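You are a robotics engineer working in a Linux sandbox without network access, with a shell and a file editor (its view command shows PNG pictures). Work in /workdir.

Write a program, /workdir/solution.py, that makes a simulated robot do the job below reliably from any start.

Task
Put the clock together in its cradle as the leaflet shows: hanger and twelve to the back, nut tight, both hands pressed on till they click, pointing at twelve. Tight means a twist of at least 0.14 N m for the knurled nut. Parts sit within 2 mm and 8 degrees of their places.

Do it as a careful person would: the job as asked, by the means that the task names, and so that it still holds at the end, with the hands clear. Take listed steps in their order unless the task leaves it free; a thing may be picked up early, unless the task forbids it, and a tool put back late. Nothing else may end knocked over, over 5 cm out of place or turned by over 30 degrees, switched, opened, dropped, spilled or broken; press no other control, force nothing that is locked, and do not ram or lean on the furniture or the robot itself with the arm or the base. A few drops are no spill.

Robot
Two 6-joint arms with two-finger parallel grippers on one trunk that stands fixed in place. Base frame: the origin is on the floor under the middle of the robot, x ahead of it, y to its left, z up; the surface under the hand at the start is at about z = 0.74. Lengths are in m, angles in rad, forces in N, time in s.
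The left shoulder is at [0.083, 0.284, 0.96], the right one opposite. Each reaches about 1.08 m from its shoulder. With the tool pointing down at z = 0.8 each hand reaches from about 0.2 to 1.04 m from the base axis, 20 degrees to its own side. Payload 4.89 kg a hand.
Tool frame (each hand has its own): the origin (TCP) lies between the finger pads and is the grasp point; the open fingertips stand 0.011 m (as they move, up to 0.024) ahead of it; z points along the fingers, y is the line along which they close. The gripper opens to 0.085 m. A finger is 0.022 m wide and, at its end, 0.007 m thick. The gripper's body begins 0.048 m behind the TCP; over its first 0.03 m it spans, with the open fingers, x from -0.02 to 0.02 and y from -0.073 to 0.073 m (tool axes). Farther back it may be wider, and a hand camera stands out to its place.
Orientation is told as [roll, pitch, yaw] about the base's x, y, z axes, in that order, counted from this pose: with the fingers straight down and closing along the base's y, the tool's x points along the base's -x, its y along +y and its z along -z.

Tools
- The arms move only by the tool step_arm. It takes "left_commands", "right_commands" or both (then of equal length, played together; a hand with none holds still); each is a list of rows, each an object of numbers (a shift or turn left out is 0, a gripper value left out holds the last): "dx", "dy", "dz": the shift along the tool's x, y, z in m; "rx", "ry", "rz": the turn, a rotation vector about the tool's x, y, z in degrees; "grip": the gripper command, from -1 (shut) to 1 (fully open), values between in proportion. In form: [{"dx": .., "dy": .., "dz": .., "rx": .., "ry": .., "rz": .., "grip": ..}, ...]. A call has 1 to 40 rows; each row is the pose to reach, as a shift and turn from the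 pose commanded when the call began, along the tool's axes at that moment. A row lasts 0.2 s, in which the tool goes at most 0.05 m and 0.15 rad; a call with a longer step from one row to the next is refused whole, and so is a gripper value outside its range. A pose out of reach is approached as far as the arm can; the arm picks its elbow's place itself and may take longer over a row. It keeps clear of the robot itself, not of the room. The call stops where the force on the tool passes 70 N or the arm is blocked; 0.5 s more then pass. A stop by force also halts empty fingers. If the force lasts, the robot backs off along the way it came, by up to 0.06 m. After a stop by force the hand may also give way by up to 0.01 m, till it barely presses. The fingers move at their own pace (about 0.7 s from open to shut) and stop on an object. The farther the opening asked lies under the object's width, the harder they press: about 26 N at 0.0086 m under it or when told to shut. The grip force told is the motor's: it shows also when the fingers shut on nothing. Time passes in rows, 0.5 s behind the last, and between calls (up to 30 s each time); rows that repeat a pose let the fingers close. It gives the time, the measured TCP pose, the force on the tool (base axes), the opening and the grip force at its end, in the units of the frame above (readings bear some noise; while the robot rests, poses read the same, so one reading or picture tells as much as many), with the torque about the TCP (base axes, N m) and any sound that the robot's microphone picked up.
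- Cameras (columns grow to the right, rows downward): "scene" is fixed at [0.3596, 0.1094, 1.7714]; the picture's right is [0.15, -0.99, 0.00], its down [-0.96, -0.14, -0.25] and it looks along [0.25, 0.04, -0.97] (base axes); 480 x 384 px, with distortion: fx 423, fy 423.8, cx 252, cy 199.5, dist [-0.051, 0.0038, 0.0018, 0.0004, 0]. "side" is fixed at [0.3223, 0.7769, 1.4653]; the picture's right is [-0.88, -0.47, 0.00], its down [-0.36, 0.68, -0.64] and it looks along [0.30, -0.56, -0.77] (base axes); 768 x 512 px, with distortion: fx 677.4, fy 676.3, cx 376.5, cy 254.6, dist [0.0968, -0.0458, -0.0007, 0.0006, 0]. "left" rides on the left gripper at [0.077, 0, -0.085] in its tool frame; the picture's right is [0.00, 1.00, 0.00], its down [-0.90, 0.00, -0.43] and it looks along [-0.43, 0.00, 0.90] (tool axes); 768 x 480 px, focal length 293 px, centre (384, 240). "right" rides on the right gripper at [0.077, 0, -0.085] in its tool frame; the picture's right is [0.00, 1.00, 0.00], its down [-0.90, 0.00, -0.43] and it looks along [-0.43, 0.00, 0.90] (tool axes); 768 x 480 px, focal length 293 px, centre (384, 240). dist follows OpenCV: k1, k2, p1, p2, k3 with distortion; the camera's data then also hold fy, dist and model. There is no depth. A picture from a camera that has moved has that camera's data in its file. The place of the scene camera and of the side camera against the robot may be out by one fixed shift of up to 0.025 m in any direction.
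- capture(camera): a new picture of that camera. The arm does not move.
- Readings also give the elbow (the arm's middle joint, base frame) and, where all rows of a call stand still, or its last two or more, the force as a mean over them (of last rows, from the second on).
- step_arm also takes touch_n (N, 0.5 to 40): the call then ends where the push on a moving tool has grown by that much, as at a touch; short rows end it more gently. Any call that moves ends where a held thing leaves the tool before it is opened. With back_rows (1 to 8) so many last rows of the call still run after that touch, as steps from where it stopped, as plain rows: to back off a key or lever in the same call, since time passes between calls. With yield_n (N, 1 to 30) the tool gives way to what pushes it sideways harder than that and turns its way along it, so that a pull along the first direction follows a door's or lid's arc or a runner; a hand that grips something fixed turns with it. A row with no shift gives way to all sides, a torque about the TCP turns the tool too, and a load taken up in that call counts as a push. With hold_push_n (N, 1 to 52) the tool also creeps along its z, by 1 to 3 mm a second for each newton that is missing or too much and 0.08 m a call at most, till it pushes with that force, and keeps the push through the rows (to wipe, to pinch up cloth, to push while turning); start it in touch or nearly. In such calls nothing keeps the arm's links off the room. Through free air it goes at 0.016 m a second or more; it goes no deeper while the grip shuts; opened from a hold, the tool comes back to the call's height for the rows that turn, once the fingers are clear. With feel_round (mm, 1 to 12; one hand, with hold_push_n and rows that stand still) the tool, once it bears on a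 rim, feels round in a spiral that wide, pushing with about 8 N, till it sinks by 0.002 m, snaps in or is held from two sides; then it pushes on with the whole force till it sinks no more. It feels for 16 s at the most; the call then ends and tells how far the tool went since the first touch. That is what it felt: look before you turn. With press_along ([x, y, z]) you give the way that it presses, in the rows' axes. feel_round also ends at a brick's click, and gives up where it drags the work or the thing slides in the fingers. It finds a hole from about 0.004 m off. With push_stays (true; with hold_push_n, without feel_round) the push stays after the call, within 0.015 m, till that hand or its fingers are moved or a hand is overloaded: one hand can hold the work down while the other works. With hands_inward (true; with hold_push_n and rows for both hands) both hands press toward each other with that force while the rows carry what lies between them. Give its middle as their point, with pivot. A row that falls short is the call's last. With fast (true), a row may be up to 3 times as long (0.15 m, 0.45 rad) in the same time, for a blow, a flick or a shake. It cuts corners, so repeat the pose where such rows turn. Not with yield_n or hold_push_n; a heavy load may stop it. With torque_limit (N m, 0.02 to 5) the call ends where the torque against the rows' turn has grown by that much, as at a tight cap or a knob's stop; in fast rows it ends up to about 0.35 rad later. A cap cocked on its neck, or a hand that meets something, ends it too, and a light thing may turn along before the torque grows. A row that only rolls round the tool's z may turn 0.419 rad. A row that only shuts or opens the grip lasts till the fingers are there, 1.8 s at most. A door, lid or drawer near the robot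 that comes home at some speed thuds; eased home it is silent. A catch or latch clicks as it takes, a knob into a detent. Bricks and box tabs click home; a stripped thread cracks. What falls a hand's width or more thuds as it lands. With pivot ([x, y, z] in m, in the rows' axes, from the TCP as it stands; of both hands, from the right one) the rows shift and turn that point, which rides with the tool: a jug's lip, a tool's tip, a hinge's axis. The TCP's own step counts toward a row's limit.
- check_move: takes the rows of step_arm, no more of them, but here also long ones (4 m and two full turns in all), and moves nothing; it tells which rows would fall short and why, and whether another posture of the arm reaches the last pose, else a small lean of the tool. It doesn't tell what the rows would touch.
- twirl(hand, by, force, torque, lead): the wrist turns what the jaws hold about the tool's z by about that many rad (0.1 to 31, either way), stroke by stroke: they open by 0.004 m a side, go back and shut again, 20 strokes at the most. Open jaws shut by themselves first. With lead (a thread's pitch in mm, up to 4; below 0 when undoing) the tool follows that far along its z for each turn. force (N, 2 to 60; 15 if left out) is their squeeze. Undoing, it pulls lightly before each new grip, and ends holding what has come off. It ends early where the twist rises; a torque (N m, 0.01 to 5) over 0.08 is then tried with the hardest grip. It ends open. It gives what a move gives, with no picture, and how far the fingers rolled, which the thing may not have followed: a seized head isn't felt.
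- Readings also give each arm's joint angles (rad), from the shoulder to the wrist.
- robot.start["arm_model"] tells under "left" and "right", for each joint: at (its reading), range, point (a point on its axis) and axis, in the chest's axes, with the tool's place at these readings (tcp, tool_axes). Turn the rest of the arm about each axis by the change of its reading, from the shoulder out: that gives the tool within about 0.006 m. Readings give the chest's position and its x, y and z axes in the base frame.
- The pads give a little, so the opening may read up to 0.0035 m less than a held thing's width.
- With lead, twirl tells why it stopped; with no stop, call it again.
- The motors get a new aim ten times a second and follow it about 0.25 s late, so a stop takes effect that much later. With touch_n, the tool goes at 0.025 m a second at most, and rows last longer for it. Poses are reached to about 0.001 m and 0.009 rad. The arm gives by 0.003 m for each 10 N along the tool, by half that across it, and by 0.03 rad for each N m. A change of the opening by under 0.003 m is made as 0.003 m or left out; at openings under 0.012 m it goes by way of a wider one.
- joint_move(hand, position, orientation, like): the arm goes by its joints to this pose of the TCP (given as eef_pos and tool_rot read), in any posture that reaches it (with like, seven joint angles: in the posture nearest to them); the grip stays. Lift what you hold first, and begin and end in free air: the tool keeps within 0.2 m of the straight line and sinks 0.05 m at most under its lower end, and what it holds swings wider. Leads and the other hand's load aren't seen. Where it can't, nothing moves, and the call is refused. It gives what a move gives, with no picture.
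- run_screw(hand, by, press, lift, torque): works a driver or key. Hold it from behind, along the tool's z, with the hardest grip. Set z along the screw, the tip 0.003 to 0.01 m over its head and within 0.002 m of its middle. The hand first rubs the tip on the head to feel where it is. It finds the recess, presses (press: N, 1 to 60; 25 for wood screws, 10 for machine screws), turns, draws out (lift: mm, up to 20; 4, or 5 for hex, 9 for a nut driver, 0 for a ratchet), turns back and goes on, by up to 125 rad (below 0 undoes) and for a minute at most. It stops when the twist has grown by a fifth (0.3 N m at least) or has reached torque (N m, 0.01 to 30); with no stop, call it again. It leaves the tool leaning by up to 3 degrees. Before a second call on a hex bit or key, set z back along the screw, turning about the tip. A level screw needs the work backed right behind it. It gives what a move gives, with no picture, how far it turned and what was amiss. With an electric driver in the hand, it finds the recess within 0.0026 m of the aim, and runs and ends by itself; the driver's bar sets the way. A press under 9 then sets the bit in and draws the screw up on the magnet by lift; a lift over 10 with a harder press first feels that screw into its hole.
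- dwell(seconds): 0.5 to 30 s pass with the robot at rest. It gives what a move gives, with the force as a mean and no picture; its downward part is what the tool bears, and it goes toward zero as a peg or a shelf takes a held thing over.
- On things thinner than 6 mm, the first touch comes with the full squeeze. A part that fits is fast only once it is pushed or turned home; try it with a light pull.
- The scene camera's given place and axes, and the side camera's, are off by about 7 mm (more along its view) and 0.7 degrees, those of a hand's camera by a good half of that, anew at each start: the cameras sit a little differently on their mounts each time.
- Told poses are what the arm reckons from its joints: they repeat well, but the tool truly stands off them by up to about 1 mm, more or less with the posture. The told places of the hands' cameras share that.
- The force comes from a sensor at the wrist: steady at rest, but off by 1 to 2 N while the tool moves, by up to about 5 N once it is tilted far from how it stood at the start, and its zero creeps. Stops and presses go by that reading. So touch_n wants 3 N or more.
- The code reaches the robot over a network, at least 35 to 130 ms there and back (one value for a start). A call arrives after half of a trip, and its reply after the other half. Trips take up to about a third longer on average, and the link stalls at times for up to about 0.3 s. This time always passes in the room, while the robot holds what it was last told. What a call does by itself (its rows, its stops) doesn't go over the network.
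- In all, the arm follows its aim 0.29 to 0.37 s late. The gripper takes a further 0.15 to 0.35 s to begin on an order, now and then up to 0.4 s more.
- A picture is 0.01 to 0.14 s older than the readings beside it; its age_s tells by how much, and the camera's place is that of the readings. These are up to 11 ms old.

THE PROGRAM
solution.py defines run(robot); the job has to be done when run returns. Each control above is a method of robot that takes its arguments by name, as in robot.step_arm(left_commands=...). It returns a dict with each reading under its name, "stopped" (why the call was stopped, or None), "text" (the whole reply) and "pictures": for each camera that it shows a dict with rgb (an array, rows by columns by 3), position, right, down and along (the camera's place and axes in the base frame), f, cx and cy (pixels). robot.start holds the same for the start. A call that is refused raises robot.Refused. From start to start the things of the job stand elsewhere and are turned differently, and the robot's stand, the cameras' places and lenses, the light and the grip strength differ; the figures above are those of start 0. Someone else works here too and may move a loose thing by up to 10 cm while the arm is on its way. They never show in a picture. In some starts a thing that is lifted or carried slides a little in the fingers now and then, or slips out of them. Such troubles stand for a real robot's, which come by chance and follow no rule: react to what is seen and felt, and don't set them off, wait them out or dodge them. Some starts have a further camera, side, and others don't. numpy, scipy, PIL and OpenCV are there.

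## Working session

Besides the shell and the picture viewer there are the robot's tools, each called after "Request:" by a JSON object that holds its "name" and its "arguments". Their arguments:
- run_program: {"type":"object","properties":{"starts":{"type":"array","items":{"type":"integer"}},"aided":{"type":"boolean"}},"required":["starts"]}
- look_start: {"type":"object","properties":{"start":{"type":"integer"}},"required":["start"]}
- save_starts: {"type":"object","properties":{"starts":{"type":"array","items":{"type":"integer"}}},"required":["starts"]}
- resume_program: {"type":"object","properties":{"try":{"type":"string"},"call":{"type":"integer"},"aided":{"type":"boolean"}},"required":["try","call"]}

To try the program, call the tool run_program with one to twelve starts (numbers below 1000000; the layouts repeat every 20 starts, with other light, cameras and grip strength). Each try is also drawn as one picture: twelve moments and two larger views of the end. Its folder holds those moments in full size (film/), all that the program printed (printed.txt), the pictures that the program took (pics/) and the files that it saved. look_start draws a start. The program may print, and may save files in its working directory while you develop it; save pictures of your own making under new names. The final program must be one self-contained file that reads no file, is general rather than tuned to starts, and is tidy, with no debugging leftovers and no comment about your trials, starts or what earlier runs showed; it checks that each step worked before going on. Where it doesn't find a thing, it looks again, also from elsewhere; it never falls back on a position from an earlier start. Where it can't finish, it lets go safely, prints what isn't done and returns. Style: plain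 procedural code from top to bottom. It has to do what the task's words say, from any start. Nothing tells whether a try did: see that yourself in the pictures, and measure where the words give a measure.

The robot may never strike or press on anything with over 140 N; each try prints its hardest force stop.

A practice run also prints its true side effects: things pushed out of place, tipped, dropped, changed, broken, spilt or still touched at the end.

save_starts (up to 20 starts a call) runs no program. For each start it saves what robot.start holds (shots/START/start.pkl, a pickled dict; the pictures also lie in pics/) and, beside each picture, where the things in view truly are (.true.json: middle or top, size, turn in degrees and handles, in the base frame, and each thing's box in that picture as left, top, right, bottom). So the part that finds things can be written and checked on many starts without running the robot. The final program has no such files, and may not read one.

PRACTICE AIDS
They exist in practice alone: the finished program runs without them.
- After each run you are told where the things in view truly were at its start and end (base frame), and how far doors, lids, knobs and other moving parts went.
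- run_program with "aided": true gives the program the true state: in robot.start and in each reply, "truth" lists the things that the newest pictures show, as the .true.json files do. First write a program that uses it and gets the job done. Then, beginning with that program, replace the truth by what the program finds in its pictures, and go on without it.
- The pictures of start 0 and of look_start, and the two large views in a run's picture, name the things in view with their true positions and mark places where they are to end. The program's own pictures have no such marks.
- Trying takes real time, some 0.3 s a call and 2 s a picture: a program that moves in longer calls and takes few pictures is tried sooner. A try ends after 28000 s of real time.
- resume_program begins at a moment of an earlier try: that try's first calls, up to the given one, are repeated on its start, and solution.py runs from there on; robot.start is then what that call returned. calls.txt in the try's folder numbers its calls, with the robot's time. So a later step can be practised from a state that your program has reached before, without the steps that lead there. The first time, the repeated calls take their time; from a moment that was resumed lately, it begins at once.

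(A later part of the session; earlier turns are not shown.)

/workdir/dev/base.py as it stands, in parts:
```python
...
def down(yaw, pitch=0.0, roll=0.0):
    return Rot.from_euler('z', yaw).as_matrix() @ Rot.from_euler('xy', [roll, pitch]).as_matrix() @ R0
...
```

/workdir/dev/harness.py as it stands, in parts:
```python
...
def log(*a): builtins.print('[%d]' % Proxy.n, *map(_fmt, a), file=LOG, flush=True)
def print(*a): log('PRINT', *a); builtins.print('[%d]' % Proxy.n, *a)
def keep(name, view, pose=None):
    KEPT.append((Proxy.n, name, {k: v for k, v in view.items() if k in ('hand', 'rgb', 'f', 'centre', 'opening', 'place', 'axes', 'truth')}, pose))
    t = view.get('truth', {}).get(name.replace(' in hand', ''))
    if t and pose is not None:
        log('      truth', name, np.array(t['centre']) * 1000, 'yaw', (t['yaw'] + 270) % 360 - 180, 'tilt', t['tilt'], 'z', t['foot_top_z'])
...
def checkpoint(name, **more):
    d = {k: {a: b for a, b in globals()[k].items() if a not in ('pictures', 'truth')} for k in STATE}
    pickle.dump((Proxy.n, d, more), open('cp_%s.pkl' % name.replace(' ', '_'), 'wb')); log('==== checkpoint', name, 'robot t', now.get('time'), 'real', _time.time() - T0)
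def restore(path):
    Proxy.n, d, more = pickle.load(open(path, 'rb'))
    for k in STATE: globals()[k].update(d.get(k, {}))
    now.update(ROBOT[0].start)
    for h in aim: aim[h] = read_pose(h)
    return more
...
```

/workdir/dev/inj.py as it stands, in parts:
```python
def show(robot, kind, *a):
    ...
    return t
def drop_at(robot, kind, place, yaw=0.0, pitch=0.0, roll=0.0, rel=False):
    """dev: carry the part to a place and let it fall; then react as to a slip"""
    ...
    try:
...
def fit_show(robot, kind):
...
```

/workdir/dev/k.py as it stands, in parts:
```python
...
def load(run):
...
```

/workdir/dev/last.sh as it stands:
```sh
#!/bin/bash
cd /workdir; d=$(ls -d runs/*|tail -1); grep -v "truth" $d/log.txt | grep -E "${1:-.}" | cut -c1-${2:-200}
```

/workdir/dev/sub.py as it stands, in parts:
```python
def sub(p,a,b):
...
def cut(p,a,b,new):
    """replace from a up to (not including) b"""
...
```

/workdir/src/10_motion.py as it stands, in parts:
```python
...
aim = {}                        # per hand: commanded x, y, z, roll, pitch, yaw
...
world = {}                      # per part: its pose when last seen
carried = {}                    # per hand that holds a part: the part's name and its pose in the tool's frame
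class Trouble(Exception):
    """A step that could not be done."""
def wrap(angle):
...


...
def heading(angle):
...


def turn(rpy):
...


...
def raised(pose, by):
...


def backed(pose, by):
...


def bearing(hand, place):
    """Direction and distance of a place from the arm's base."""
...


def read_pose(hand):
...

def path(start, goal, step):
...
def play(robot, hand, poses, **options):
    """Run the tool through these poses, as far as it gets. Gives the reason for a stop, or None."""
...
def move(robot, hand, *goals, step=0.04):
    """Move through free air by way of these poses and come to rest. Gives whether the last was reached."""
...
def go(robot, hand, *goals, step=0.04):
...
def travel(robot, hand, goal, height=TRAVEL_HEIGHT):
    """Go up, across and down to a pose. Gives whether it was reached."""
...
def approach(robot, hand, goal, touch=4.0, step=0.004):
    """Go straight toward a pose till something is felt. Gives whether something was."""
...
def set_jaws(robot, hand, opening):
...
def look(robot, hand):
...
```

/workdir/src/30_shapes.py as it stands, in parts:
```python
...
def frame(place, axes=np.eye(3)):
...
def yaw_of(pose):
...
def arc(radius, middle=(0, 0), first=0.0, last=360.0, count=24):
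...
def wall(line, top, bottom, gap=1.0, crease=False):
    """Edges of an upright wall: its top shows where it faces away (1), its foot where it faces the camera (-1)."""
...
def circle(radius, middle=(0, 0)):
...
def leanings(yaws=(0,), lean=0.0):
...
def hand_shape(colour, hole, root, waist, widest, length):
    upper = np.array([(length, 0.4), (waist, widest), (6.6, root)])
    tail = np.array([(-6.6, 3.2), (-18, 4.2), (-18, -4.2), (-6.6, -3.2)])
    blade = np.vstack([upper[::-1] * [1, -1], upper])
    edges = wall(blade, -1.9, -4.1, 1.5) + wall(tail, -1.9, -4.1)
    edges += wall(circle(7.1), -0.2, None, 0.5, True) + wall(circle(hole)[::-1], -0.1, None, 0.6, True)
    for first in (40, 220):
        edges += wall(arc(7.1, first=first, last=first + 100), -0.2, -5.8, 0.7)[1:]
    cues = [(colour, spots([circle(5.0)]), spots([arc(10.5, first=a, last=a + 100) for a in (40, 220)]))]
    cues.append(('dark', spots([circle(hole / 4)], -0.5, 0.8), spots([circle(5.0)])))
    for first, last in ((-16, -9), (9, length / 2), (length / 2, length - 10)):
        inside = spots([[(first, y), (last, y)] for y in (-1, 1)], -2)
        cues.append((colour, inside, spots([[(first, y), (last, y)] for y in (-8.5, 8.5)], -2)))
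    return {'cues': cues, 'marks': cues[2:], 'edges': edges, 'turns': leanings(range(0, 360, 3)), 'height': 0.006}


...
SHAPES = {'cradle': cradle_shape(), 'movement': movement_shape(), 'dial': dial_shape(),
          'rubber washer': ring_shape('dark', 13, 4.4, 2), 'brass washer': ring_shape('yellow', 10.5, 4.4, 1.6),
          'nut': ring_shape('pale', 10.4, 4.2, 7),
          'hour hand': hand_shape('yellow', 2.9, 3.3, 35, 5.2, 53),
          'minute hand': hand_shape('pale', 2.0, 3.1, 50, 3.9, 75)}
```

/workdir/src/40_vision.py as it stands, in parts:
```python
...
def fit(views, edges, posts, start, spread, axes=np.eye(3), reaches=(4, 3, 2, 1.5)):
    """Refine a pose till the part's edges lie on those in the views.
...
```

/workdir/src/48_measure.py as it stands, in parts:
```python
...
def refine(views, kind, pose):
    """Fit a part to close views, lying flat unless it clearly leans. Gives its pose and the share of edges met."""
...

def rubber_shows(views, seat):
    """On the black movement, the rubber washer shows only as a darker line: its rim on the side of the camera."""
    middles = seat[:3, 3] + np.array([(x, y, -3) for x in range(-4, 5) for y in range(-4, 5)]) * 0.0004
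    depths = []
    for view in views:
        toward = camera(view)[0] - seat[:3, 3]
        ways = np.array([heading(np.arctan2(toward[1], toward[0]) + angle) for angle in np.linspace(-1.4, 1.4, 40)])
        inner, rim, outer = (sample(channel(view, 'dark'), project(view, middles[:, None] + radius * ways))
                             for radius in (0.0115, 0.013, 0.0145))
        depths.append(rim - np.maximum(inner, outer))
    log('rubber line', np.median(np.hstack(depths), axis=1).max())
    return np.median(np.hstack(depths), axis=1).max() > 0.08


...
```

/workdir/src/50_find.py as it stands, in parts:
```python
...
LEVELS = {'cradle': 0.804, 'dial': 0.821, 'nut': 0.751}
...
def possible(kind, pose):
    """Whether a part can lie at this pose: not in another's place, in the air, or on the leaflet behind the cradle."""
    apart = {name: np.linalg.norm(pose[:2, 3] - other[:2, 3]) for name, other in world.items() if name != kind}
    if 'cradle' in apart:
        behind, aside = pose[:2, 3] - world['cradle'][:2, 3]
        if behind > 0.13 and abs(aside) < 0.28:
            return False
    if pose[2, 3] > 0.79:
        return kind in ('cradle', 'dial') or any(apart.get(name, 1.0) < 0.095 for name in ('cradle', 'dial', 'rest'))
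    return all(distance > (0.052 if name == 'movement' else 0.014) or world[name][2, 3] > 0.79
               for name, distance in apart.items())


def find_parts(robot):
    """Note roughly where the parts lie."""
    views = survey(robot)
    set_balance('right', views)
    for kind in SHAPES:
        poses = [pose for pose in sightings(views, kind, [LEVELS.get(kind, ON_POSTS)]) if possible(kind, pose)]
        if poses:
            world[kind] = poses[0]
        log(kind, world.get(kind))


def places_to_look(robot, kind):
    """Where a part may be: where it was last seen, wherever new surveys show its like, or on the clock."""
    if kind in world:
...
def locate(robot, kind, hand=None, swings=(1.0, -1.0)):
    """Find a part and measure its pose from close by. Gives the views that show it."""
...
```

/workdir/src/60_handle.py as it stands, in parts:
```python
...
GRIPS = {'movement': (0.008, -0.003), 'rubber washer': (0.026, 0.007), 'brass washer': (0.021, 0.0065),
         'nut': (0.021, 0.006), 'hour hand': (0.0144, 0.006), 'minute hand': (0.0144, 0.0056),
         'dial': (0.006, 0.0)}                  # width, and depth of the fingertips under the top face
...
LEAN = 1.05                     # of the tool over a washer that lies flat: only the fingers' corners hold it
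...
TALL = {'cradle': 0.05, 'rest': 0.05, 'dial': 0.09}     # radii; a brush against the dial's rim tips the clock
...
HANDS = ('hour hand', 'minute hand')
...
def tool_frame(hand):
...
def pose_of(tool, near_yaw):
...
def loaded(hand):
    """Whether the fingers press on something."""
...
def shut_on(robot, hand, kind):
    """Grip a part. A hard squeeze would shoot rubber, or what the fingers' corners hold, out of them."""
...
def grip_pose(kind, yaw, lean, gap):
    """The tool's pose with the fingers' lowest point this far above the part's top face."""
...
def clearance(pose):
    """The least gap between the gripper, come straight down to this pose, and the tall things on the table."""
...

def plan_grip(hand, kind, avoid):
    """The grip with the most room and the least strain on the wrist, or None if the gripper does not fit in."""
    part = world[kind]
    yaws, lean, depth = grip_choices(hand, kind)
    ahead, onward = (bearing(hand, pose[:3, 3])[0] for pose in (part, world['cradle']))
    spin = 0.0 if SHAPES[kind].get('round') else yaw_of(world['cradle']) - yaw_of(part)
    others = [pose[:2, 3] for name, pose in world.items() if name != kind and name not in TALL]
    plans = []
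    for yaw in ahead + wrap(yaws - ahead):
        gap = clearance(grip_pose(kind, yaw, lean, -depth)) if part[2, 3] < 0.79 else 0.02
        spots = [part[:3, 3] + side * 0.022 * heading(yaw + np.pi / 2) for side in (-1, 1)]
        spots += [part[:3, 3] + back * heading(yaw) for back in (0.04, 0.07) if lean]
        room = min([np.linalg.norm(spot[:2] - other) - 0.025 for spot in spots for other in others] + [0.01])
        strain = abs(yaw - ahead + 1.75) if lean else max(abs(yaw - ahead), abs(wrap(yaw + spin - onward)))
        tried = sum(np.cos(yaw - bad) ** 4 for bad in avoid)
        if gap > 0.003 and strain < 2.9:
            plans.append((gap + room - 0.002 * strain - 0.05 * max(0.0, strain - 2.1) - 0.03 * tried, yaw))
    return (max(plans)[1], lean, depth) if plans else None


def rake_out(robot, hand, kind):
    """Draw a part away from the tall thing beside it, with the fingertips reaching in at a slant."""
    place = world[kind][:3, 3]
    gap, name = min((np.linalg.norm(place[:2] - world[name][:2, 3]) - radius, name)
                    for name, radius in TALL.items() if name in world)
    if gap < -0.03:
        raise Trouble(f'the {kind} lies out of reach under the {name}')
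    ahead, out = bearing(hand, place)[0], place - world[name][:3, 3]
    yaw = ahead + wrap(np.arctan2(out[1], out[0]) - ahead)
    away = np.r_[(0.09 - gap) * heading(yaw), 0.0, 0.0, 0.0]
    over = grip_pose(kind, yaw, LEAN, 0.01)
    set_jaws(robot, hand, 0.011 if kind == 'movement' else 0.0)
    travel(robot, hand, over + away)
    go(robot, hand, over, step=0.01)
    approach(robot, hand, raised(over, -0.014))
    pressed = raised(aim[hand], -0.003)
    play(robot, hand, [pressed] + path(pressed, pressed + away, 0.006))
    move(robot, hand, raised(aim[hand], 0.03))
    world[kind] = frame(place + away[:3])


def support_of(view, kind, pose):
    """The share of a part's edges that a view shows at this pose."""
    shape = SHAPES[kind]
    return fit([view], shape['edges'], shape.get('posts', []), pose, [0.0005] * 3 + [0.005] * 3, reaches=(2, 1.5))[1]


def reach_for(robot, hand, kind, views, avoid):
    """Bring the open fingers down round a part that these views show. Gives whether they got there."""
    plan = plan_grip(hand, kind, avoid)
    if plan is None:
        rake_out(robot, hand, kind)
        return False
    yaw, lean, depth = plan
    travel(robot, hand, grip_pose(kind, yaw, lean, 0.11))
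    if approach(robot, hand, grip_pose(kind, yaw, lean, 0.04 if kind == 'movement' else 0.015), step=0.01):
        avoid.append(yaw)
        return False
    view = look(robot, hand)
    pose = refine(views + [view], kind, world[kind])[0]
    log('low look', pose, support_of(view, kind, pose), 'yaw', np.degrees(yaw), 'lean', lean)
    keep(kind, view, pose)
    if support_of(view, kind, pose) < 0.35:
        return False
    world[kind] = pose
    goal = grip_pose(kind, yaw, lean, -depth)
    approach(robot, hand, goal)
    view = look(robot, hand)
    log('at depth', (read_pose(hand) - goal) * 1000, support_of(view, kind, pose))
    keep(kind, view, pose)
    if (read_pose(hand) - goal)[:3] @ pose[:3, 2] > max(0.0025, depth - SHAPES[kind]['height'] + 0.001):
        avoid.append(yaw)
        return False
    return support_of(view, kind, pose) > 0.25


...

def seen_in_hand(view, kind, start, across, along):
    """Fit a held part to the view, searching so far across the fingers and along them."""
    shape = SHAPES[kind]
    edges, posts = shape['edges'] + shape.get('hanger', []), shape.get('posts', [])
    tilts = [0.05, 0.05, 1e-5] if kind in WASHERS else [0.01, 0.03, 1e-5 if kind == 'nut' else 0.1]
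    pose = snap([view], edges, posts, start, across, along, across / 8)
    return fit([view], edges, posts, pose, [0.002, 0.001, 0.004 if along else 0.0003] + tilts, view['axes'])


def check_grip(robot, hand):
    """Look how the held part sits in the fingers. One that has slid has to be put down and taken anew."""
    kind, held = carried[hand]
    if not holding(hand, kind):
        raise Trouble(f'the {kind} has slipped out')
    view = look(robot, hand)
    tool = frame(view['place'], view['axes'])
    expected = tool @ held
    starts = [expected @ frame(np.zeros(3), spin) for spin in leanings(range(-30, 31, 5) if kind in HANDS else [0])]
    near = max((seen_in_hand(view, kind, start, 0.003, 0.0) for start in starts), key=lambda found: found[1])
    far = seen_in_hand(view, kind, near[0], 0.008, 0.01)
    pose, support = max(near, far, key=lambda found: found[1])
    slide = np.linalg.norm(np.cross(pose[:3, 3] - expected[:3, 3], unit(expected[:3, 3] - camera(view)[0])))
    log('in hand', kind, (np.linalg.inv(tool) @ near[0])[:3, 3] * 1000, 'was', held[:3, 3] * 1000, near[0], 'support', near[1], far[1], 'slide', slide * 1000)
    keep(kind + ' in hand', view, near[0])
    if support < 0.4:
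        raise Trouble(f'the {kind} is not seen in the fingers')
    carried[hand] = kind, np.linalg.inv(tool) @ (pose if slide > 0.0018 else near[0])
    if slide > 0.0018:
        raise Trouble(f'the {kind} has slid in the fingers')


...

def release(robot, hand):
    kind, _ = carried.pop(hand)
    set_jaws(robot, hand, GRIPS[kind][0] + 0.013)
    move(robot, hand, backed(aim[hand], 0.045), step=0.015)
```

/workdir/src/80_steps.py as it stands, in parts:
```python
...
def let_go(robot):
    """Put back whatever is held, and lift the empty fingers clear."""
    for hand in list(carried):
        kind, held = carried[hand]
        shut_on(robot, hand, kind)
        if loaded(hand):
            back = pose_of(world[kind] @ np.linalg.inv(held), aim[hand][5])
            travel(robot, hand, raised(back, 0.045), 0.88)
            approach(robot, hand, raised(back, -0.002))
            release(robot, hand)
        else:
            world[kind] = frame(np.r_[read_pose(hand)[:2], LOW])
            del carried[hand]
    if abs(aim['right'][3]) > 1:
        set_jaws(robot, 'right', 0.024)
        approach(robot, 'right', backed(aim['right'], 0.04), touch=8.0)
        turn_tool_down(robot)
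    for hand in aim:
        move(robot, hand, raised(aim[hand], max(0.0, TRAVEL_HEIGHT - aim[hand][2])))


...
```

View /workdir/v/a.png

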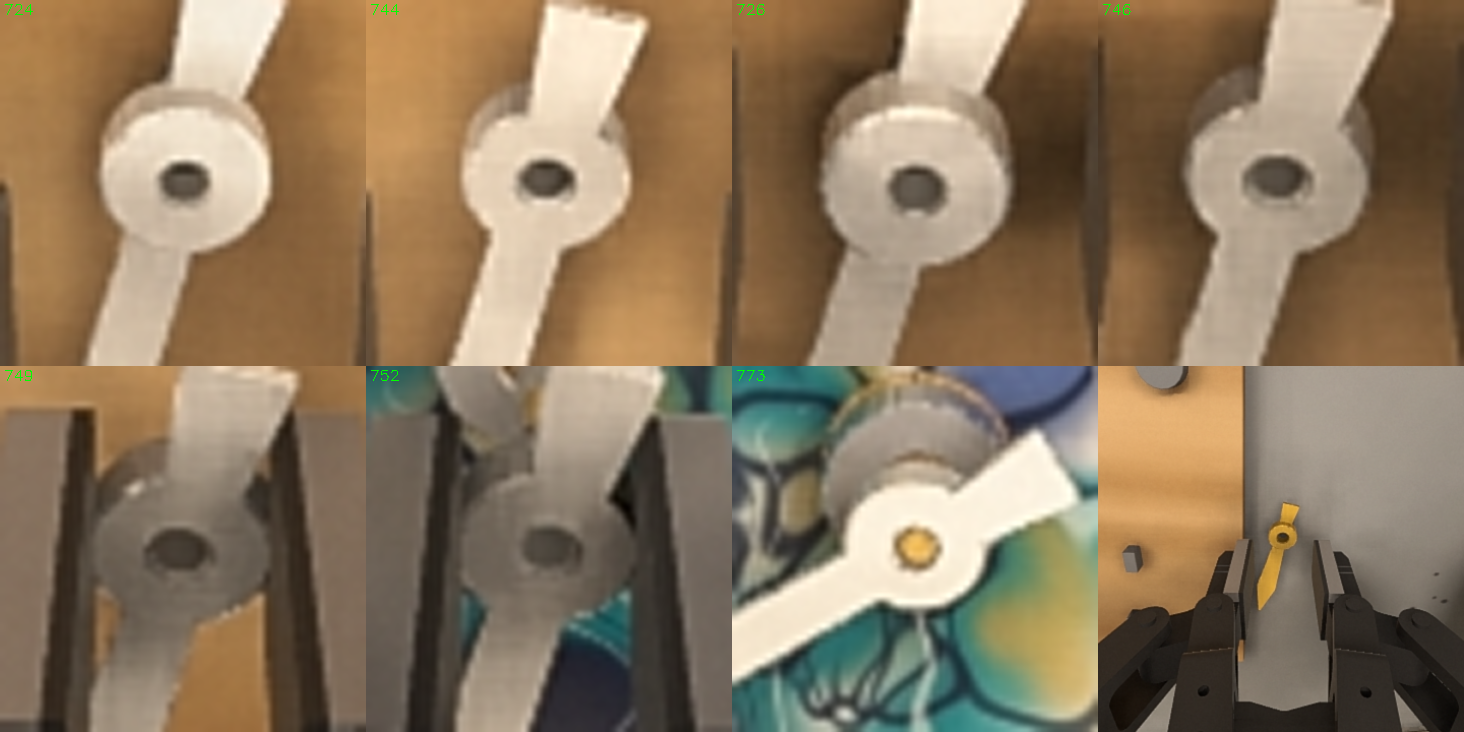

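```bash
cd /workdir && cat > dev/t33.py <<'E'
import sys; sys.path.insert(0,'dev')
from k import *
P={'hour hand':(2.9, 3.3, 35, 5.2, 53),'minute hand':(2.0, 3.1, 50, 3.9, 75)}
def E(kind,top,foot):
    hole, root, waist, widest, length=P[kind]
    upper = np.array([(length, 0.4), (waist, widest), (6.6, root)])
    tail = np.array([(-6.6, 3.2), (-18, 4.2), (-18, -4.2), (-6.6, -3.2)])
    blade = np.vstack([upper[::-1] * [1, -1], upper])
    edges = wall(blade, top, foot, 1.5) + wall(tail, top, foot)
    edges += wall(circle(7.1), -0.2, None, 0.5, True) + wall(circle(hole)[::-1], -0.1, None, 0.6, True)
    for first in (40, 220): edges += wall(arc(7.1, first=first, last=first + 100), -0.2, -5.8, 0.7)[1:]
    return edges
VAR=[(-1.9,-4.1),(-1.9,-5.9),(-3,-5.9),(-4,-5.9),(-0.1,-2),(-0.1,-4)]
for run in ('035_start17','035_start19','035_start22','035_start25','035_start29','035_start38','039'):
    K,V=load(run); done=set()
    for n,name,v,p in K:
        if name in HANDS and p is not None and n-4 in V and n-6 in V and n+2 in V and p[2,3]<0.8 and (run!='039' or n in (302,326,404,724,744)):
            views=[V[n-6],V[n-4],v]
            out=[fit(views,E(name,*t),[],p,[0.003]*3+[0.05,0.05,0.1]) for t in VAR]
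            print(run[-7:],n,name[:4],' '.join('%.2f/%.1f'%(s,q[2,3]*1000) for q,s in out))
E
python3 dev/t33.py
```

```text
start17 339 hour 0.77/760.3 0.75/760.6 0.78/760.7 0.78/760.8 0.70/759.9 0.71/760.5
start17 367 minu 0.80/760.4 0.76/760.9 0.79/761.0 0.80/761.2 0.72/759.7 0.73/760.5
start19 255 hour 0.80/760.5 0.76/760.6 0.80/760.7 0.81/760.8 0.73/760.1 0.73/760.6
start19 284 minu 0.81/760.7 0.75/760.9 0.79/761.0 0.81/761.2 0.74/760.1 0.74/760.7
start22 277 hour 0.82/760.5 0.80/760.6 0.82/760.7 0.82/760.8 0.77/760.3 0.76/760.5
start22 327 minu 0.79/759.9 0.75/760.4 0.80/760.5 0.80/760.6 0.72/759.0 0.73/760.0
start25 292 hour 0.72/759.9 0.70/760.3 0.73/760.4 0.73/760.6 0.64/759.4 0.67/760.1
start25 329 hour 0.72/759.6 0.71/760.0 0.73/760.2 0.73/760.4 0.65/758.8 0.68/759.5
start25 357 minu 0.74/759.8 0.73/760.7 0.76/760.9 0.75/761.1 0.68/758.6 0.71/759.6
start29 341 hour 0.80/760.3 0.78/760.4 0.82/760.4 0.82/760.6 0.75/760.2 0.76/760.4
start29 369 minu 0.80/760.4 0.76/760.9 0.82/760.9 0.84/761.0 0.76/760.1 0.74/760.7
start38 335 hour 0.72/760.1 0.70/760.6 0.72/760.8 0.71/760.9 0.66/759.3 0.67/760.2
start38 406 minu 0.74/759.6 0.71/760.3 0.73/760.7 0.71/760.8 0.69/758.3 0.70/759.2
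039 302 hour 0.76/760.5 0.73/760.7 0.77/760.9 0.77/761.1 0.70/759.9 0.71/760.6
039 326 hour 0.76/754.4 0.74/754.3 0.78/754.4 0.79/754.5 0.73/754.2 0.71/754.4
039 404 hour 0.78/746.3 0.74/746.4 0.77/746.6 0.80/746.7 0.73/746.0 0.71/746.3
039 724 minu 0.78/760.6 0.73/761.1 0.77/761.4 0.77/761.6 0.71/759.4 0.70/760.6
039 744 minu 0.66/755.7 0.62/755.7 0.61/755.7 0.61/755.6 0.72/755.2 0.67/755.4
```

```bash
cd /workdir && PYTHONPATH=dev python3 - <<'E'
from sub import *
cut('30_shapes.py',"    edges = wall(blade, -1.9","    cues = [(colour, spots([circle(5.0)])",'''    hub = wall(circle(7.1), -0.2, None, 0.5, True) + wall(circle(hole)[::-1], -0.1, None, 0.6, True)
    for first in (40, 220):
        hub += wall(arc(7.1, first=first, last=first + 100), -0.2, -5.8, 0.7)[1:]
    edges, overturned = (hub + wall(blade, top, top - 1.9, 1.5) + wall(tail, top, top - 1.9) for top in (-4.0, -0.1))
''')
sub('30_shapes.py',"for y in (-1, 1)], -2)","for y in (-1, 1)], -3)")
sub('30_shapes.py',"for y in (-8.5, 8.5)], -2)","for y in (-8.5, 8.5)], -3)")
sub('30_shapes.py',"""'edges': edges, 'turns': leanings(range(0, 360, 3)), 'height': 0.006}""","""'edges': edges, 'overturned': overturned,
            'turns': leanings(range(0, 360, 3)), 'height': 0.006, 'length': length / 1000}""")
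sub('48_measure.py',"def rubber_shows",'''def upside_down(views, kind, pose):
    """Whether a clock hand's blade shows level with the top of its hub, instead of with its foot."""
    if 'overturned' not in SHAPES[kind]:
        return False
    right, wrong = (fit(views, SHAPES[kind][side], [], pose, [0.003] * 3 + [0.1] * 3)[1] for side in ('edges', 'overturned'))
    log('side', right, wrong)
    return wrong > right + 0.02


def rubber_shows''')
sub('50_find.py',"""        log(kind, world.get(kind))
""","""        log(kind, world.get(kind))
    on_board = [world[kind][:3, 3] for kind in SHAPES if kind in world and kind not in (*LEVELS, 'movement')]
    if on_board:
        world['board'] = frame(np.mean(on_board, 0))
""")
sub('50_find.py',"for name, other in world.items() if name != kind}","for name, other in world.items() if name not in (kind, 'board')}")
sub('60_handle.py',"if name != kind and name not in TALL]","if name not in (kind, 'board', *TALL)]")
cut('60_handle.py',"def rake_out","def support_of",'''def room_at(hand, kind, place):
    """How far a place on the table is from all that could be in the gripper's way, and from the arm's limits."""
    berths = {'board': 0.15, **{name: radius + 0.08 for name, radius in TALL.items()}}
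    gaps = [np.linalg.norm(place[:2] - pose[:2, 3]) - berths.get(name, 0.05)
            for name, pose in world.items() if name != kind]
    leaflet = np.linalg.norm(place[:2] - world['cradle'][:2, 3] - [0.24, 0.0]) - 0.25
    return min(*gaps, leaflet, place[0] - 0.36, place[1] + 0.56, 0.86 - bearing(hand, place)[1])


def drag_clear(robot, hand, kind):
    """Draw a part toward open table with the fingertips, reaching in at a slant."""
    place = world[kind][:3, 3]
    way = max(map(heading, np.arange(16) * np.pi / 8), key=lambda out: room_at(hand, kind, place + 0.04 * out))
    ahead = bearing(hand, place)[0]
    overs = [grip_pose(kind, ahead + swing, LEAN, 0.01) for swing in np.linspace(-2.6, 2.6, 27)]
    over = max(overs, key=lambda pose: clearance(pose) - 0.003 * abs(pose[5] - ahead + 1.75))
    log('drag', way, np.degrees(over[5]), clearance(over))
    if place[2] > 0.79 or clearance(over) < -0.035:
        raise Trouble(f'the {kind} lies where the fingers cannot get at it')
    back = np.r_[0.06 * heading(over[5]), 0.0, 0.0, 0.0]
    set_jaws(robot, hand, 0.011 if kind == 'movement' else 0.0)
    travel(robot, hand, over + back)
    go(robot, hand, over, step=0.01)
    approach(robot, hand, raised(over, -0.014))
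    pressed = raised(aim[hand], -0.003)
    play(robot, hand, [pressed] + path(pressed, pressed + np.r_[0.05 * way, 0.0, 0.0, 0.0], 0.005))
    move(robot, hand, raised(aim[hand], 0.015), raised(aim[hand], 0.015) + back)
    world[kind] = frame(place + 0.04 * way)


''')
cut('60_handle.py',"def reach_for","def seen_in_hand",'''def take(robot, hand, kind, views, plan, margin=0.013):
    """Bring the open fingers down round a part that these views show, and lift it. Gives whether that worked."""
    yaw, lean, depth = plan
    set_jaws(robot, hand, GRIPS[kind][0] + margin)
    travel(robot, hand, grip_pose(kind, yaw, lean, 0.11))
    if approach(robot, hand, grip_pose(kind, yaw, lean, 0.04 if kind == 'movement' else 0.015), step=0.01):
        return False
    views.append(look(robot, hand))
    pose = refine(views, kind, world[kind])[0]
    log('low look', pose, support_of(views[-1], kind, pose), 'yaw', np.degrees(yaw), 'lean', lean)
    keep(kind, views[-1], pose)
    if support_of(views[-1], kind, pose) < 0.35:
        return False
    world[kind] = pose
    goal = grip_pose(kind, yaw, lean, -depth)
    approach(robot, hand, goal)
    view = look(robot, hand)
    log('at depth', (read_pose(hand) - goal) * 1000, support_of(view, kind, pose))
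    keep(kind, view, pose)
    short = (read_pose(hand) - goal)[:3] @ pose[:3, 2]
    if short > max(0.0025, depth - SHAPES[kind]['height'] + 0.001) or support_of(view, kind, pose) < 0.25:
        return False
    if not shut_on(robot, hand, kind):
        set_jaws(robot, hand, GRIPS[kind][0] + margin)
        return False
    carried[hand] = kind, np.linalg.inv(tool_frame(hand)) @ pose
    go(robot, hand, raised(aim[hand], 0.025), step=0.01)
    return True


def release(robot, hand):
    kind, _ = carried.pop(hand)
    set_jaws(robot, hand, GRIPS[kind][0] + 0.013)
    move(robot, hand, backed(aim[hand], 0.045), step=0.015)


def put_down(robot, hand):
    """Lay the held part at the pose that is noted for it."""
    kind, held = carried[hand]
    near_yaw = aim[hand][5] if kind == 'dial' else bearing(hand, world[kind][:3, 3])[0]
    goal = pose_of(world[kind] @ np.linalg.inv(held), near_yaw)
    travel(robot, hand, raised(goal, 0.045), 0.88)
    approach(robot, hand, raised(goal, -0.002))
    release(robot, hand)


def turn_over(robot, hand, kind):
    """Lay a clock hand on open table, stand it on its tip to just past the upright, and let it lie down."""
    spots = [np.array([x, y, 0.746]) for x in np.arange(0.42, 0.75, 0.03) for y in np.arange(-0.5, 0.2, 0.03)]
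    spot = max(spots, key=lambda place: room_at(hand, kind, place))
    yaw = bearing(hand, spot)[0] - np.pi / 2
    world[kind] = frame(spot, turn([0, 0, yaw + np.pi]))
    put_down(robot, hand)
    views = locate(robot, kind)
    yaw += wrap(yaw_of(world[kind]) + np.pi - yaw)
    if take(robot, hand, kind, views, (yaw, LEAN, 0.006)):
        swing = [(LEAN, 0.1), (-0.8, 0.1), (-0.8, SHAPES[kind]['length'] - 0.003)]
        go(robot, hand, *(grip_pose(kind, yaw, lean, gap) for lean, gap in swing), step=0.02)
        release(robot, hand)
        world[kind] = frame(spot - 0.07 * heading(yaw))


def pick(robot, kind):
    """Take a part from above, if need be after dragging it clear or turning it over. Gives the hand that holds it."""
    tried = []
    for _ in range(7):
        views = locate(robot, kind)
        hand = views[0]['hand']
        if kind == 'movement':
            locate(robot, 'cradle', hand)
        plan = plan_grip(hand, kind, tried)
        if plan is None or len(tried) == 2:
            drag_clear(robot, hand, kind)
            tried.clear()
        elif not take(robot, hand, kind, views, plan, 0.006 if tried else 0.013):
            tried.append(plan[0])
            move(robot, hand, backed(aim[hand], 0.06))
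        elif upside_down(views, kind, world[kind]):
            turn_over(robot, hand, kind)
        else:
            return hand
    raise Trouble(f'the {kind} could not be gripped')


''')
cut('60_handle.py',"\n\ndef release(robot, hand):\n    kind, _ = carried.pop(hand)\n    set_jaws(robot, hand, GRIPS[kind][0] + 0.013)\n    move(robot, hand, backed(aim[hand], 0.045), step=0.015)\n\n\ndef put_down","def put_down","\n\n@@REL@@")
s=open('src/60_handle.py').read()
rel="def release(robot, hand):\n    kind, _ = carried.pop(hand)\n    set_jaws(robot, hand, GRIPS[kind][0] + 0.013)\n    move(robot, hand, backed(aim[hand], 0.045), step=0.015)\n"
assert s.endswith(rel); s=s[:-len(rel)].rstrip('\n')+'\n'; s=s.replace('@@REL@@',rel+'\n\n'); open('src/60_handle.py','w').write(s)
sub('60_handle.py',"def plan_grip(hand, kind, avoid)","def plan_grip(hand, kind, tried)")
sub('60_handle.py',"tried = sum(np.cos(yaw - bad) ** 4 for bad in avoid)","stale = sum(np.cos(yaw - bad) ** 4 for bad in tried)")
sub('60_handle.py',"- 0.03 * tried, yaw","- 0.03 * stale, yaw")
cut('80_steps.py',"        kind, held = carried[hand]\n        shut_on","        else:\n            world[kind] = frame(np.r_[read_pose",'''        kind = carried[hand][0]
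        shut_on(robot, hand, kind)
        if loaded(hand):
            put_down(robot, hand)
''')
E
grep -n "^def " src/60_handle.py | tr '\n' ' '
cat >> dev/inj.py <<'E'
_restore = None
def add_board():
    world.setdefault('board', frame(np.mean([world[k][:3, 3] for k in HANDS], 0) - 0.03 * world['hour hand'][:3, 0]))
E
cat > dev/r1.py <<'E'
def main(robot):
    restore('/workdir/runs/035_start15/cp_hour_hand.pkl'); add_board()
    c = world['cradle'][:3, 3]
    drop_at(robot, 'hour hand', [0.645, -0.052, 0.785], -0.15)
    fit_show(robot, 'hour hand')
    checkpoint('minute hand')
    hand = pick(robot, 'minute hand')
    turn_over(robot, hand, 'minute hand'); show(robot, 'minute hand', 'over')
    fit_show(robot, 'minute hand')
E
dev/build.sh "dev/inj.py dev/r1.py"
```

```text
21:def seat_of(kind): 30:def tool_frame(hand): 34:def pose_of(tool, near_yaw): 39:def lean_of(axis): 44:def loaded(hand): 49:def holding(hand, kind): 54:def leaning(hand): 58:def shut_on(robot, hand, kind): 64:def grip_pose(kind, yaw, lean, gap): 71:def clearance(pose): 79:def grip_choices(hand, kind): 92:def plan_grip(hand, kind, tried): 112:def room_at(hand, kind, place): 121:def drag_clear(robot, hand, kind): 142:def support_of(view, kind, pose): 148:def take(robot, hand, kind, views, plan, margin=0.013): 178:def release(robot, hand): 184:def put_down(robot, hand): 194:def turn_over(robot, hand, kind): 210:def pick(robot, kind): 232:def seen_in_hand(view, kind, start, across, along): 241:def check_grip(robot, hand): 263:def pose_to_seat(hand): 274:def bring_near(robot, hand): 282:def set_down(robot, hand, kind): built
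```

Request:
{"name": "resume_program", "arguments": {"try": "035_start15", "call": 294, "aided": true}}

```text
start 15: the program ran to its end; ended at 1009 s after 191 calls; force stops 0; side effects: none; picture: runs/040_start15/film.png
truly, at the start (base frame, m): clock movement middle [0.743, 0.03, 0.763], turned -95.0 degrees; rubber washer middle [0.557, -0.087, 0.756], turned -101.0 degrees; poured clock face middle [0.606, 0.312, 0.818], turned -41.0 degrees; brass washer middle [0.547, -0.141, 0.756], turned -101.0 degrees; knurled nut middle [0.622, -0.355, 0.744], turned 87.0 degrees; hour hand middle [0.659, -0.133, 0.758], turned -101.0 degrees; minute hand middle [0.658, -0.194, 0.758], turned -101.0 degrees; dial rest middle [0.606, 0.312, 0.777], turned -69.0 degrees; clock parts board middle [0.613, -0.154, 0.747], turned -101.0 degrees; leaflet middle [0.922, 0.004, 0.873], turned -91.0 degrees
truly, at the end (base frame, m): clock movement middle [0.696, 0.12, 0.825], turned -89.0 degrees; poured clock face middle [0.685, 0.12, 0.823], turned -91.0 degrees; brass washer middle [0.685, 0.12, 0.827], turned -126.0 degrees; knurled nut middle [0.685, 0.12, 0.831], turned 62.0 degrees; hour hand middle [0.704, 0.12, 0.839], turned -90.0 degrees; minute hand middle [0.715, 0.12, 0.846], turned -90.0 degrees; dial rest middle [0.606, 0.312, 0.777], turned -69.0 degrees; leaflet middle [0.922, 0.004, 0.873], turned -91.0 degrees; clock parts board middle [0.613, -0.154, 0.747], turned -101.0 degrees
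[311] dropped hour hand ([0.661, -0.058, 0.743], -112.0, 0) mov (-89.0, 0)
[346] fitted hour hand ([0.704, 0.12, 0.839], -90.0, 0) mov (-89.0, 0)
[379] over minute hand ([0.749, -0.38, 0.742], -1.0, 177) mov (-89.0, 0)
[404] With the minute hand: the right arm stopped: stopped in row 5 (right hand): the held thing left the tool; the commanded pose is now the measured one.
[434] With the minute hand: the right arm stopped: stopped in row 4 (right hand): the held thing left the tool; the commanded pose is now the measured one.
[485] fitted minute hand ([0.715, 0.12, 0.846], -90.0, 0) mov (-89.0, 0)
```

```bash
cd /workdir && dev/last.sh "locate|depth|drag|side|heard|PRINT|miss" 130 | head -50
```

```text
[298] locate hour hand [ 641.1 -129.   761.6] yaw -11.0 tilt 0.0
[304] at depth [ 0.3  0.4  0.  -2.   0.   3.2] 0.679
[306] side 0.767 0.685
[318] locate hour hand [643.4 -51.3 747. ] yaw -22.1 tilt 0.0
[324] at depth [ 0.8 -0.3  1.7  0.   2.  -2.1] 0.689
[326] side 0.803 0.751
[337]     337 step_arm r t747 p[685.9 120.4 866.6] r[ 0.  -0.3 -0.3] F[-3.  -1.7 17.3] w8.8 g1 {'hold_push_n': 18.0} | heard: snap
[350] locate minute hand [ 629.4 -187.9  762.1] yaw -11.0 tilt 0.0
[356] at depth [ 0.1 -0.1 -0.2  2.   2.   0. ] 0.779
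[358] side 0.787 0.686
[366] locate minute hand [ 750.3 -409.2  746.7] yaw 90.9 tilt 0.0
[372] at depth [-0.1  0.1  0.3  3.   1.   2. ] 0.842
[383] locate minute hand [ 749.5 -350.8  747.9] yaw -91.1 tilt 13.1
[390] at depth [-0.2  0.4  3.  -7.7  4.6  2.5] 0.449
[395] locate minute hand [ 749.4 -350.7  747.9] yaw -91.3 tilt 12.9
[402] at depth [-0.6 -0.1  1.   0.2  3.  -0.5] 0.616
[404] PRINT With the minute hand: the right arm stopped: stopped in row 5 (right hand): the held thing left the tool; the commande
[425] locate minute hand [ 730.5 -351.4  747.6] yaw -71.4 tilt 0.0
[431] at depth [ 0.3  0.5  1.1 -7.   6.1  0.7] 0.480
[433] side 0.715 0.746
[434] PRINT With the minute hand: the right arm stopped: stopped in row 4 (right hand): the held thing left the tool; the commande
[455] locate minute hand [ 711.3 -354.   747.3] yaw -65.0 tilt 0.0
[461] at depth [ 0.7 -0.3 -0.3 -3.  -2.  -0.9] 0.773
[463] side 0.787 0.742
[476]     476 step_arm r t997 p[685.2 120.6 873.3] r[ 0.  -0.2 -0.3] F[-3.  -1.8 17.2] w8.8 g1 {'hold_push_n': 18.0} | heard: snap
```

```bash
cd /workdir; ls; cat dev/build.sh; wc -l src/*.py; df -h /workdir | tail -1; du -sh runs
```

```text
__pycache__
dev
pics
runs
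shots
solution.py
src
start0
v
#!/bin/bash
# build.sh [main.py] : dev build
cd /workdir; (cat src/[1-8]*.py $1; cat dev/harness.py) > solution.py; python3 -m py_compile solution.py && echo built
  178 src/10_motion.py
   55 src/20_camera.py
  134 src/30_shapes.py
  167 src/40_vision.py
   31 src/45_calibrate.py
   89 src/48_measure.py
  120 src/50_find.py
  305 src/60_handle.py
  151 src/70_dial.py
  226 src/80_steps.py
 1456 total
/dev/vda        252G  7.7G   74G  10% /
5.8G	runs
```

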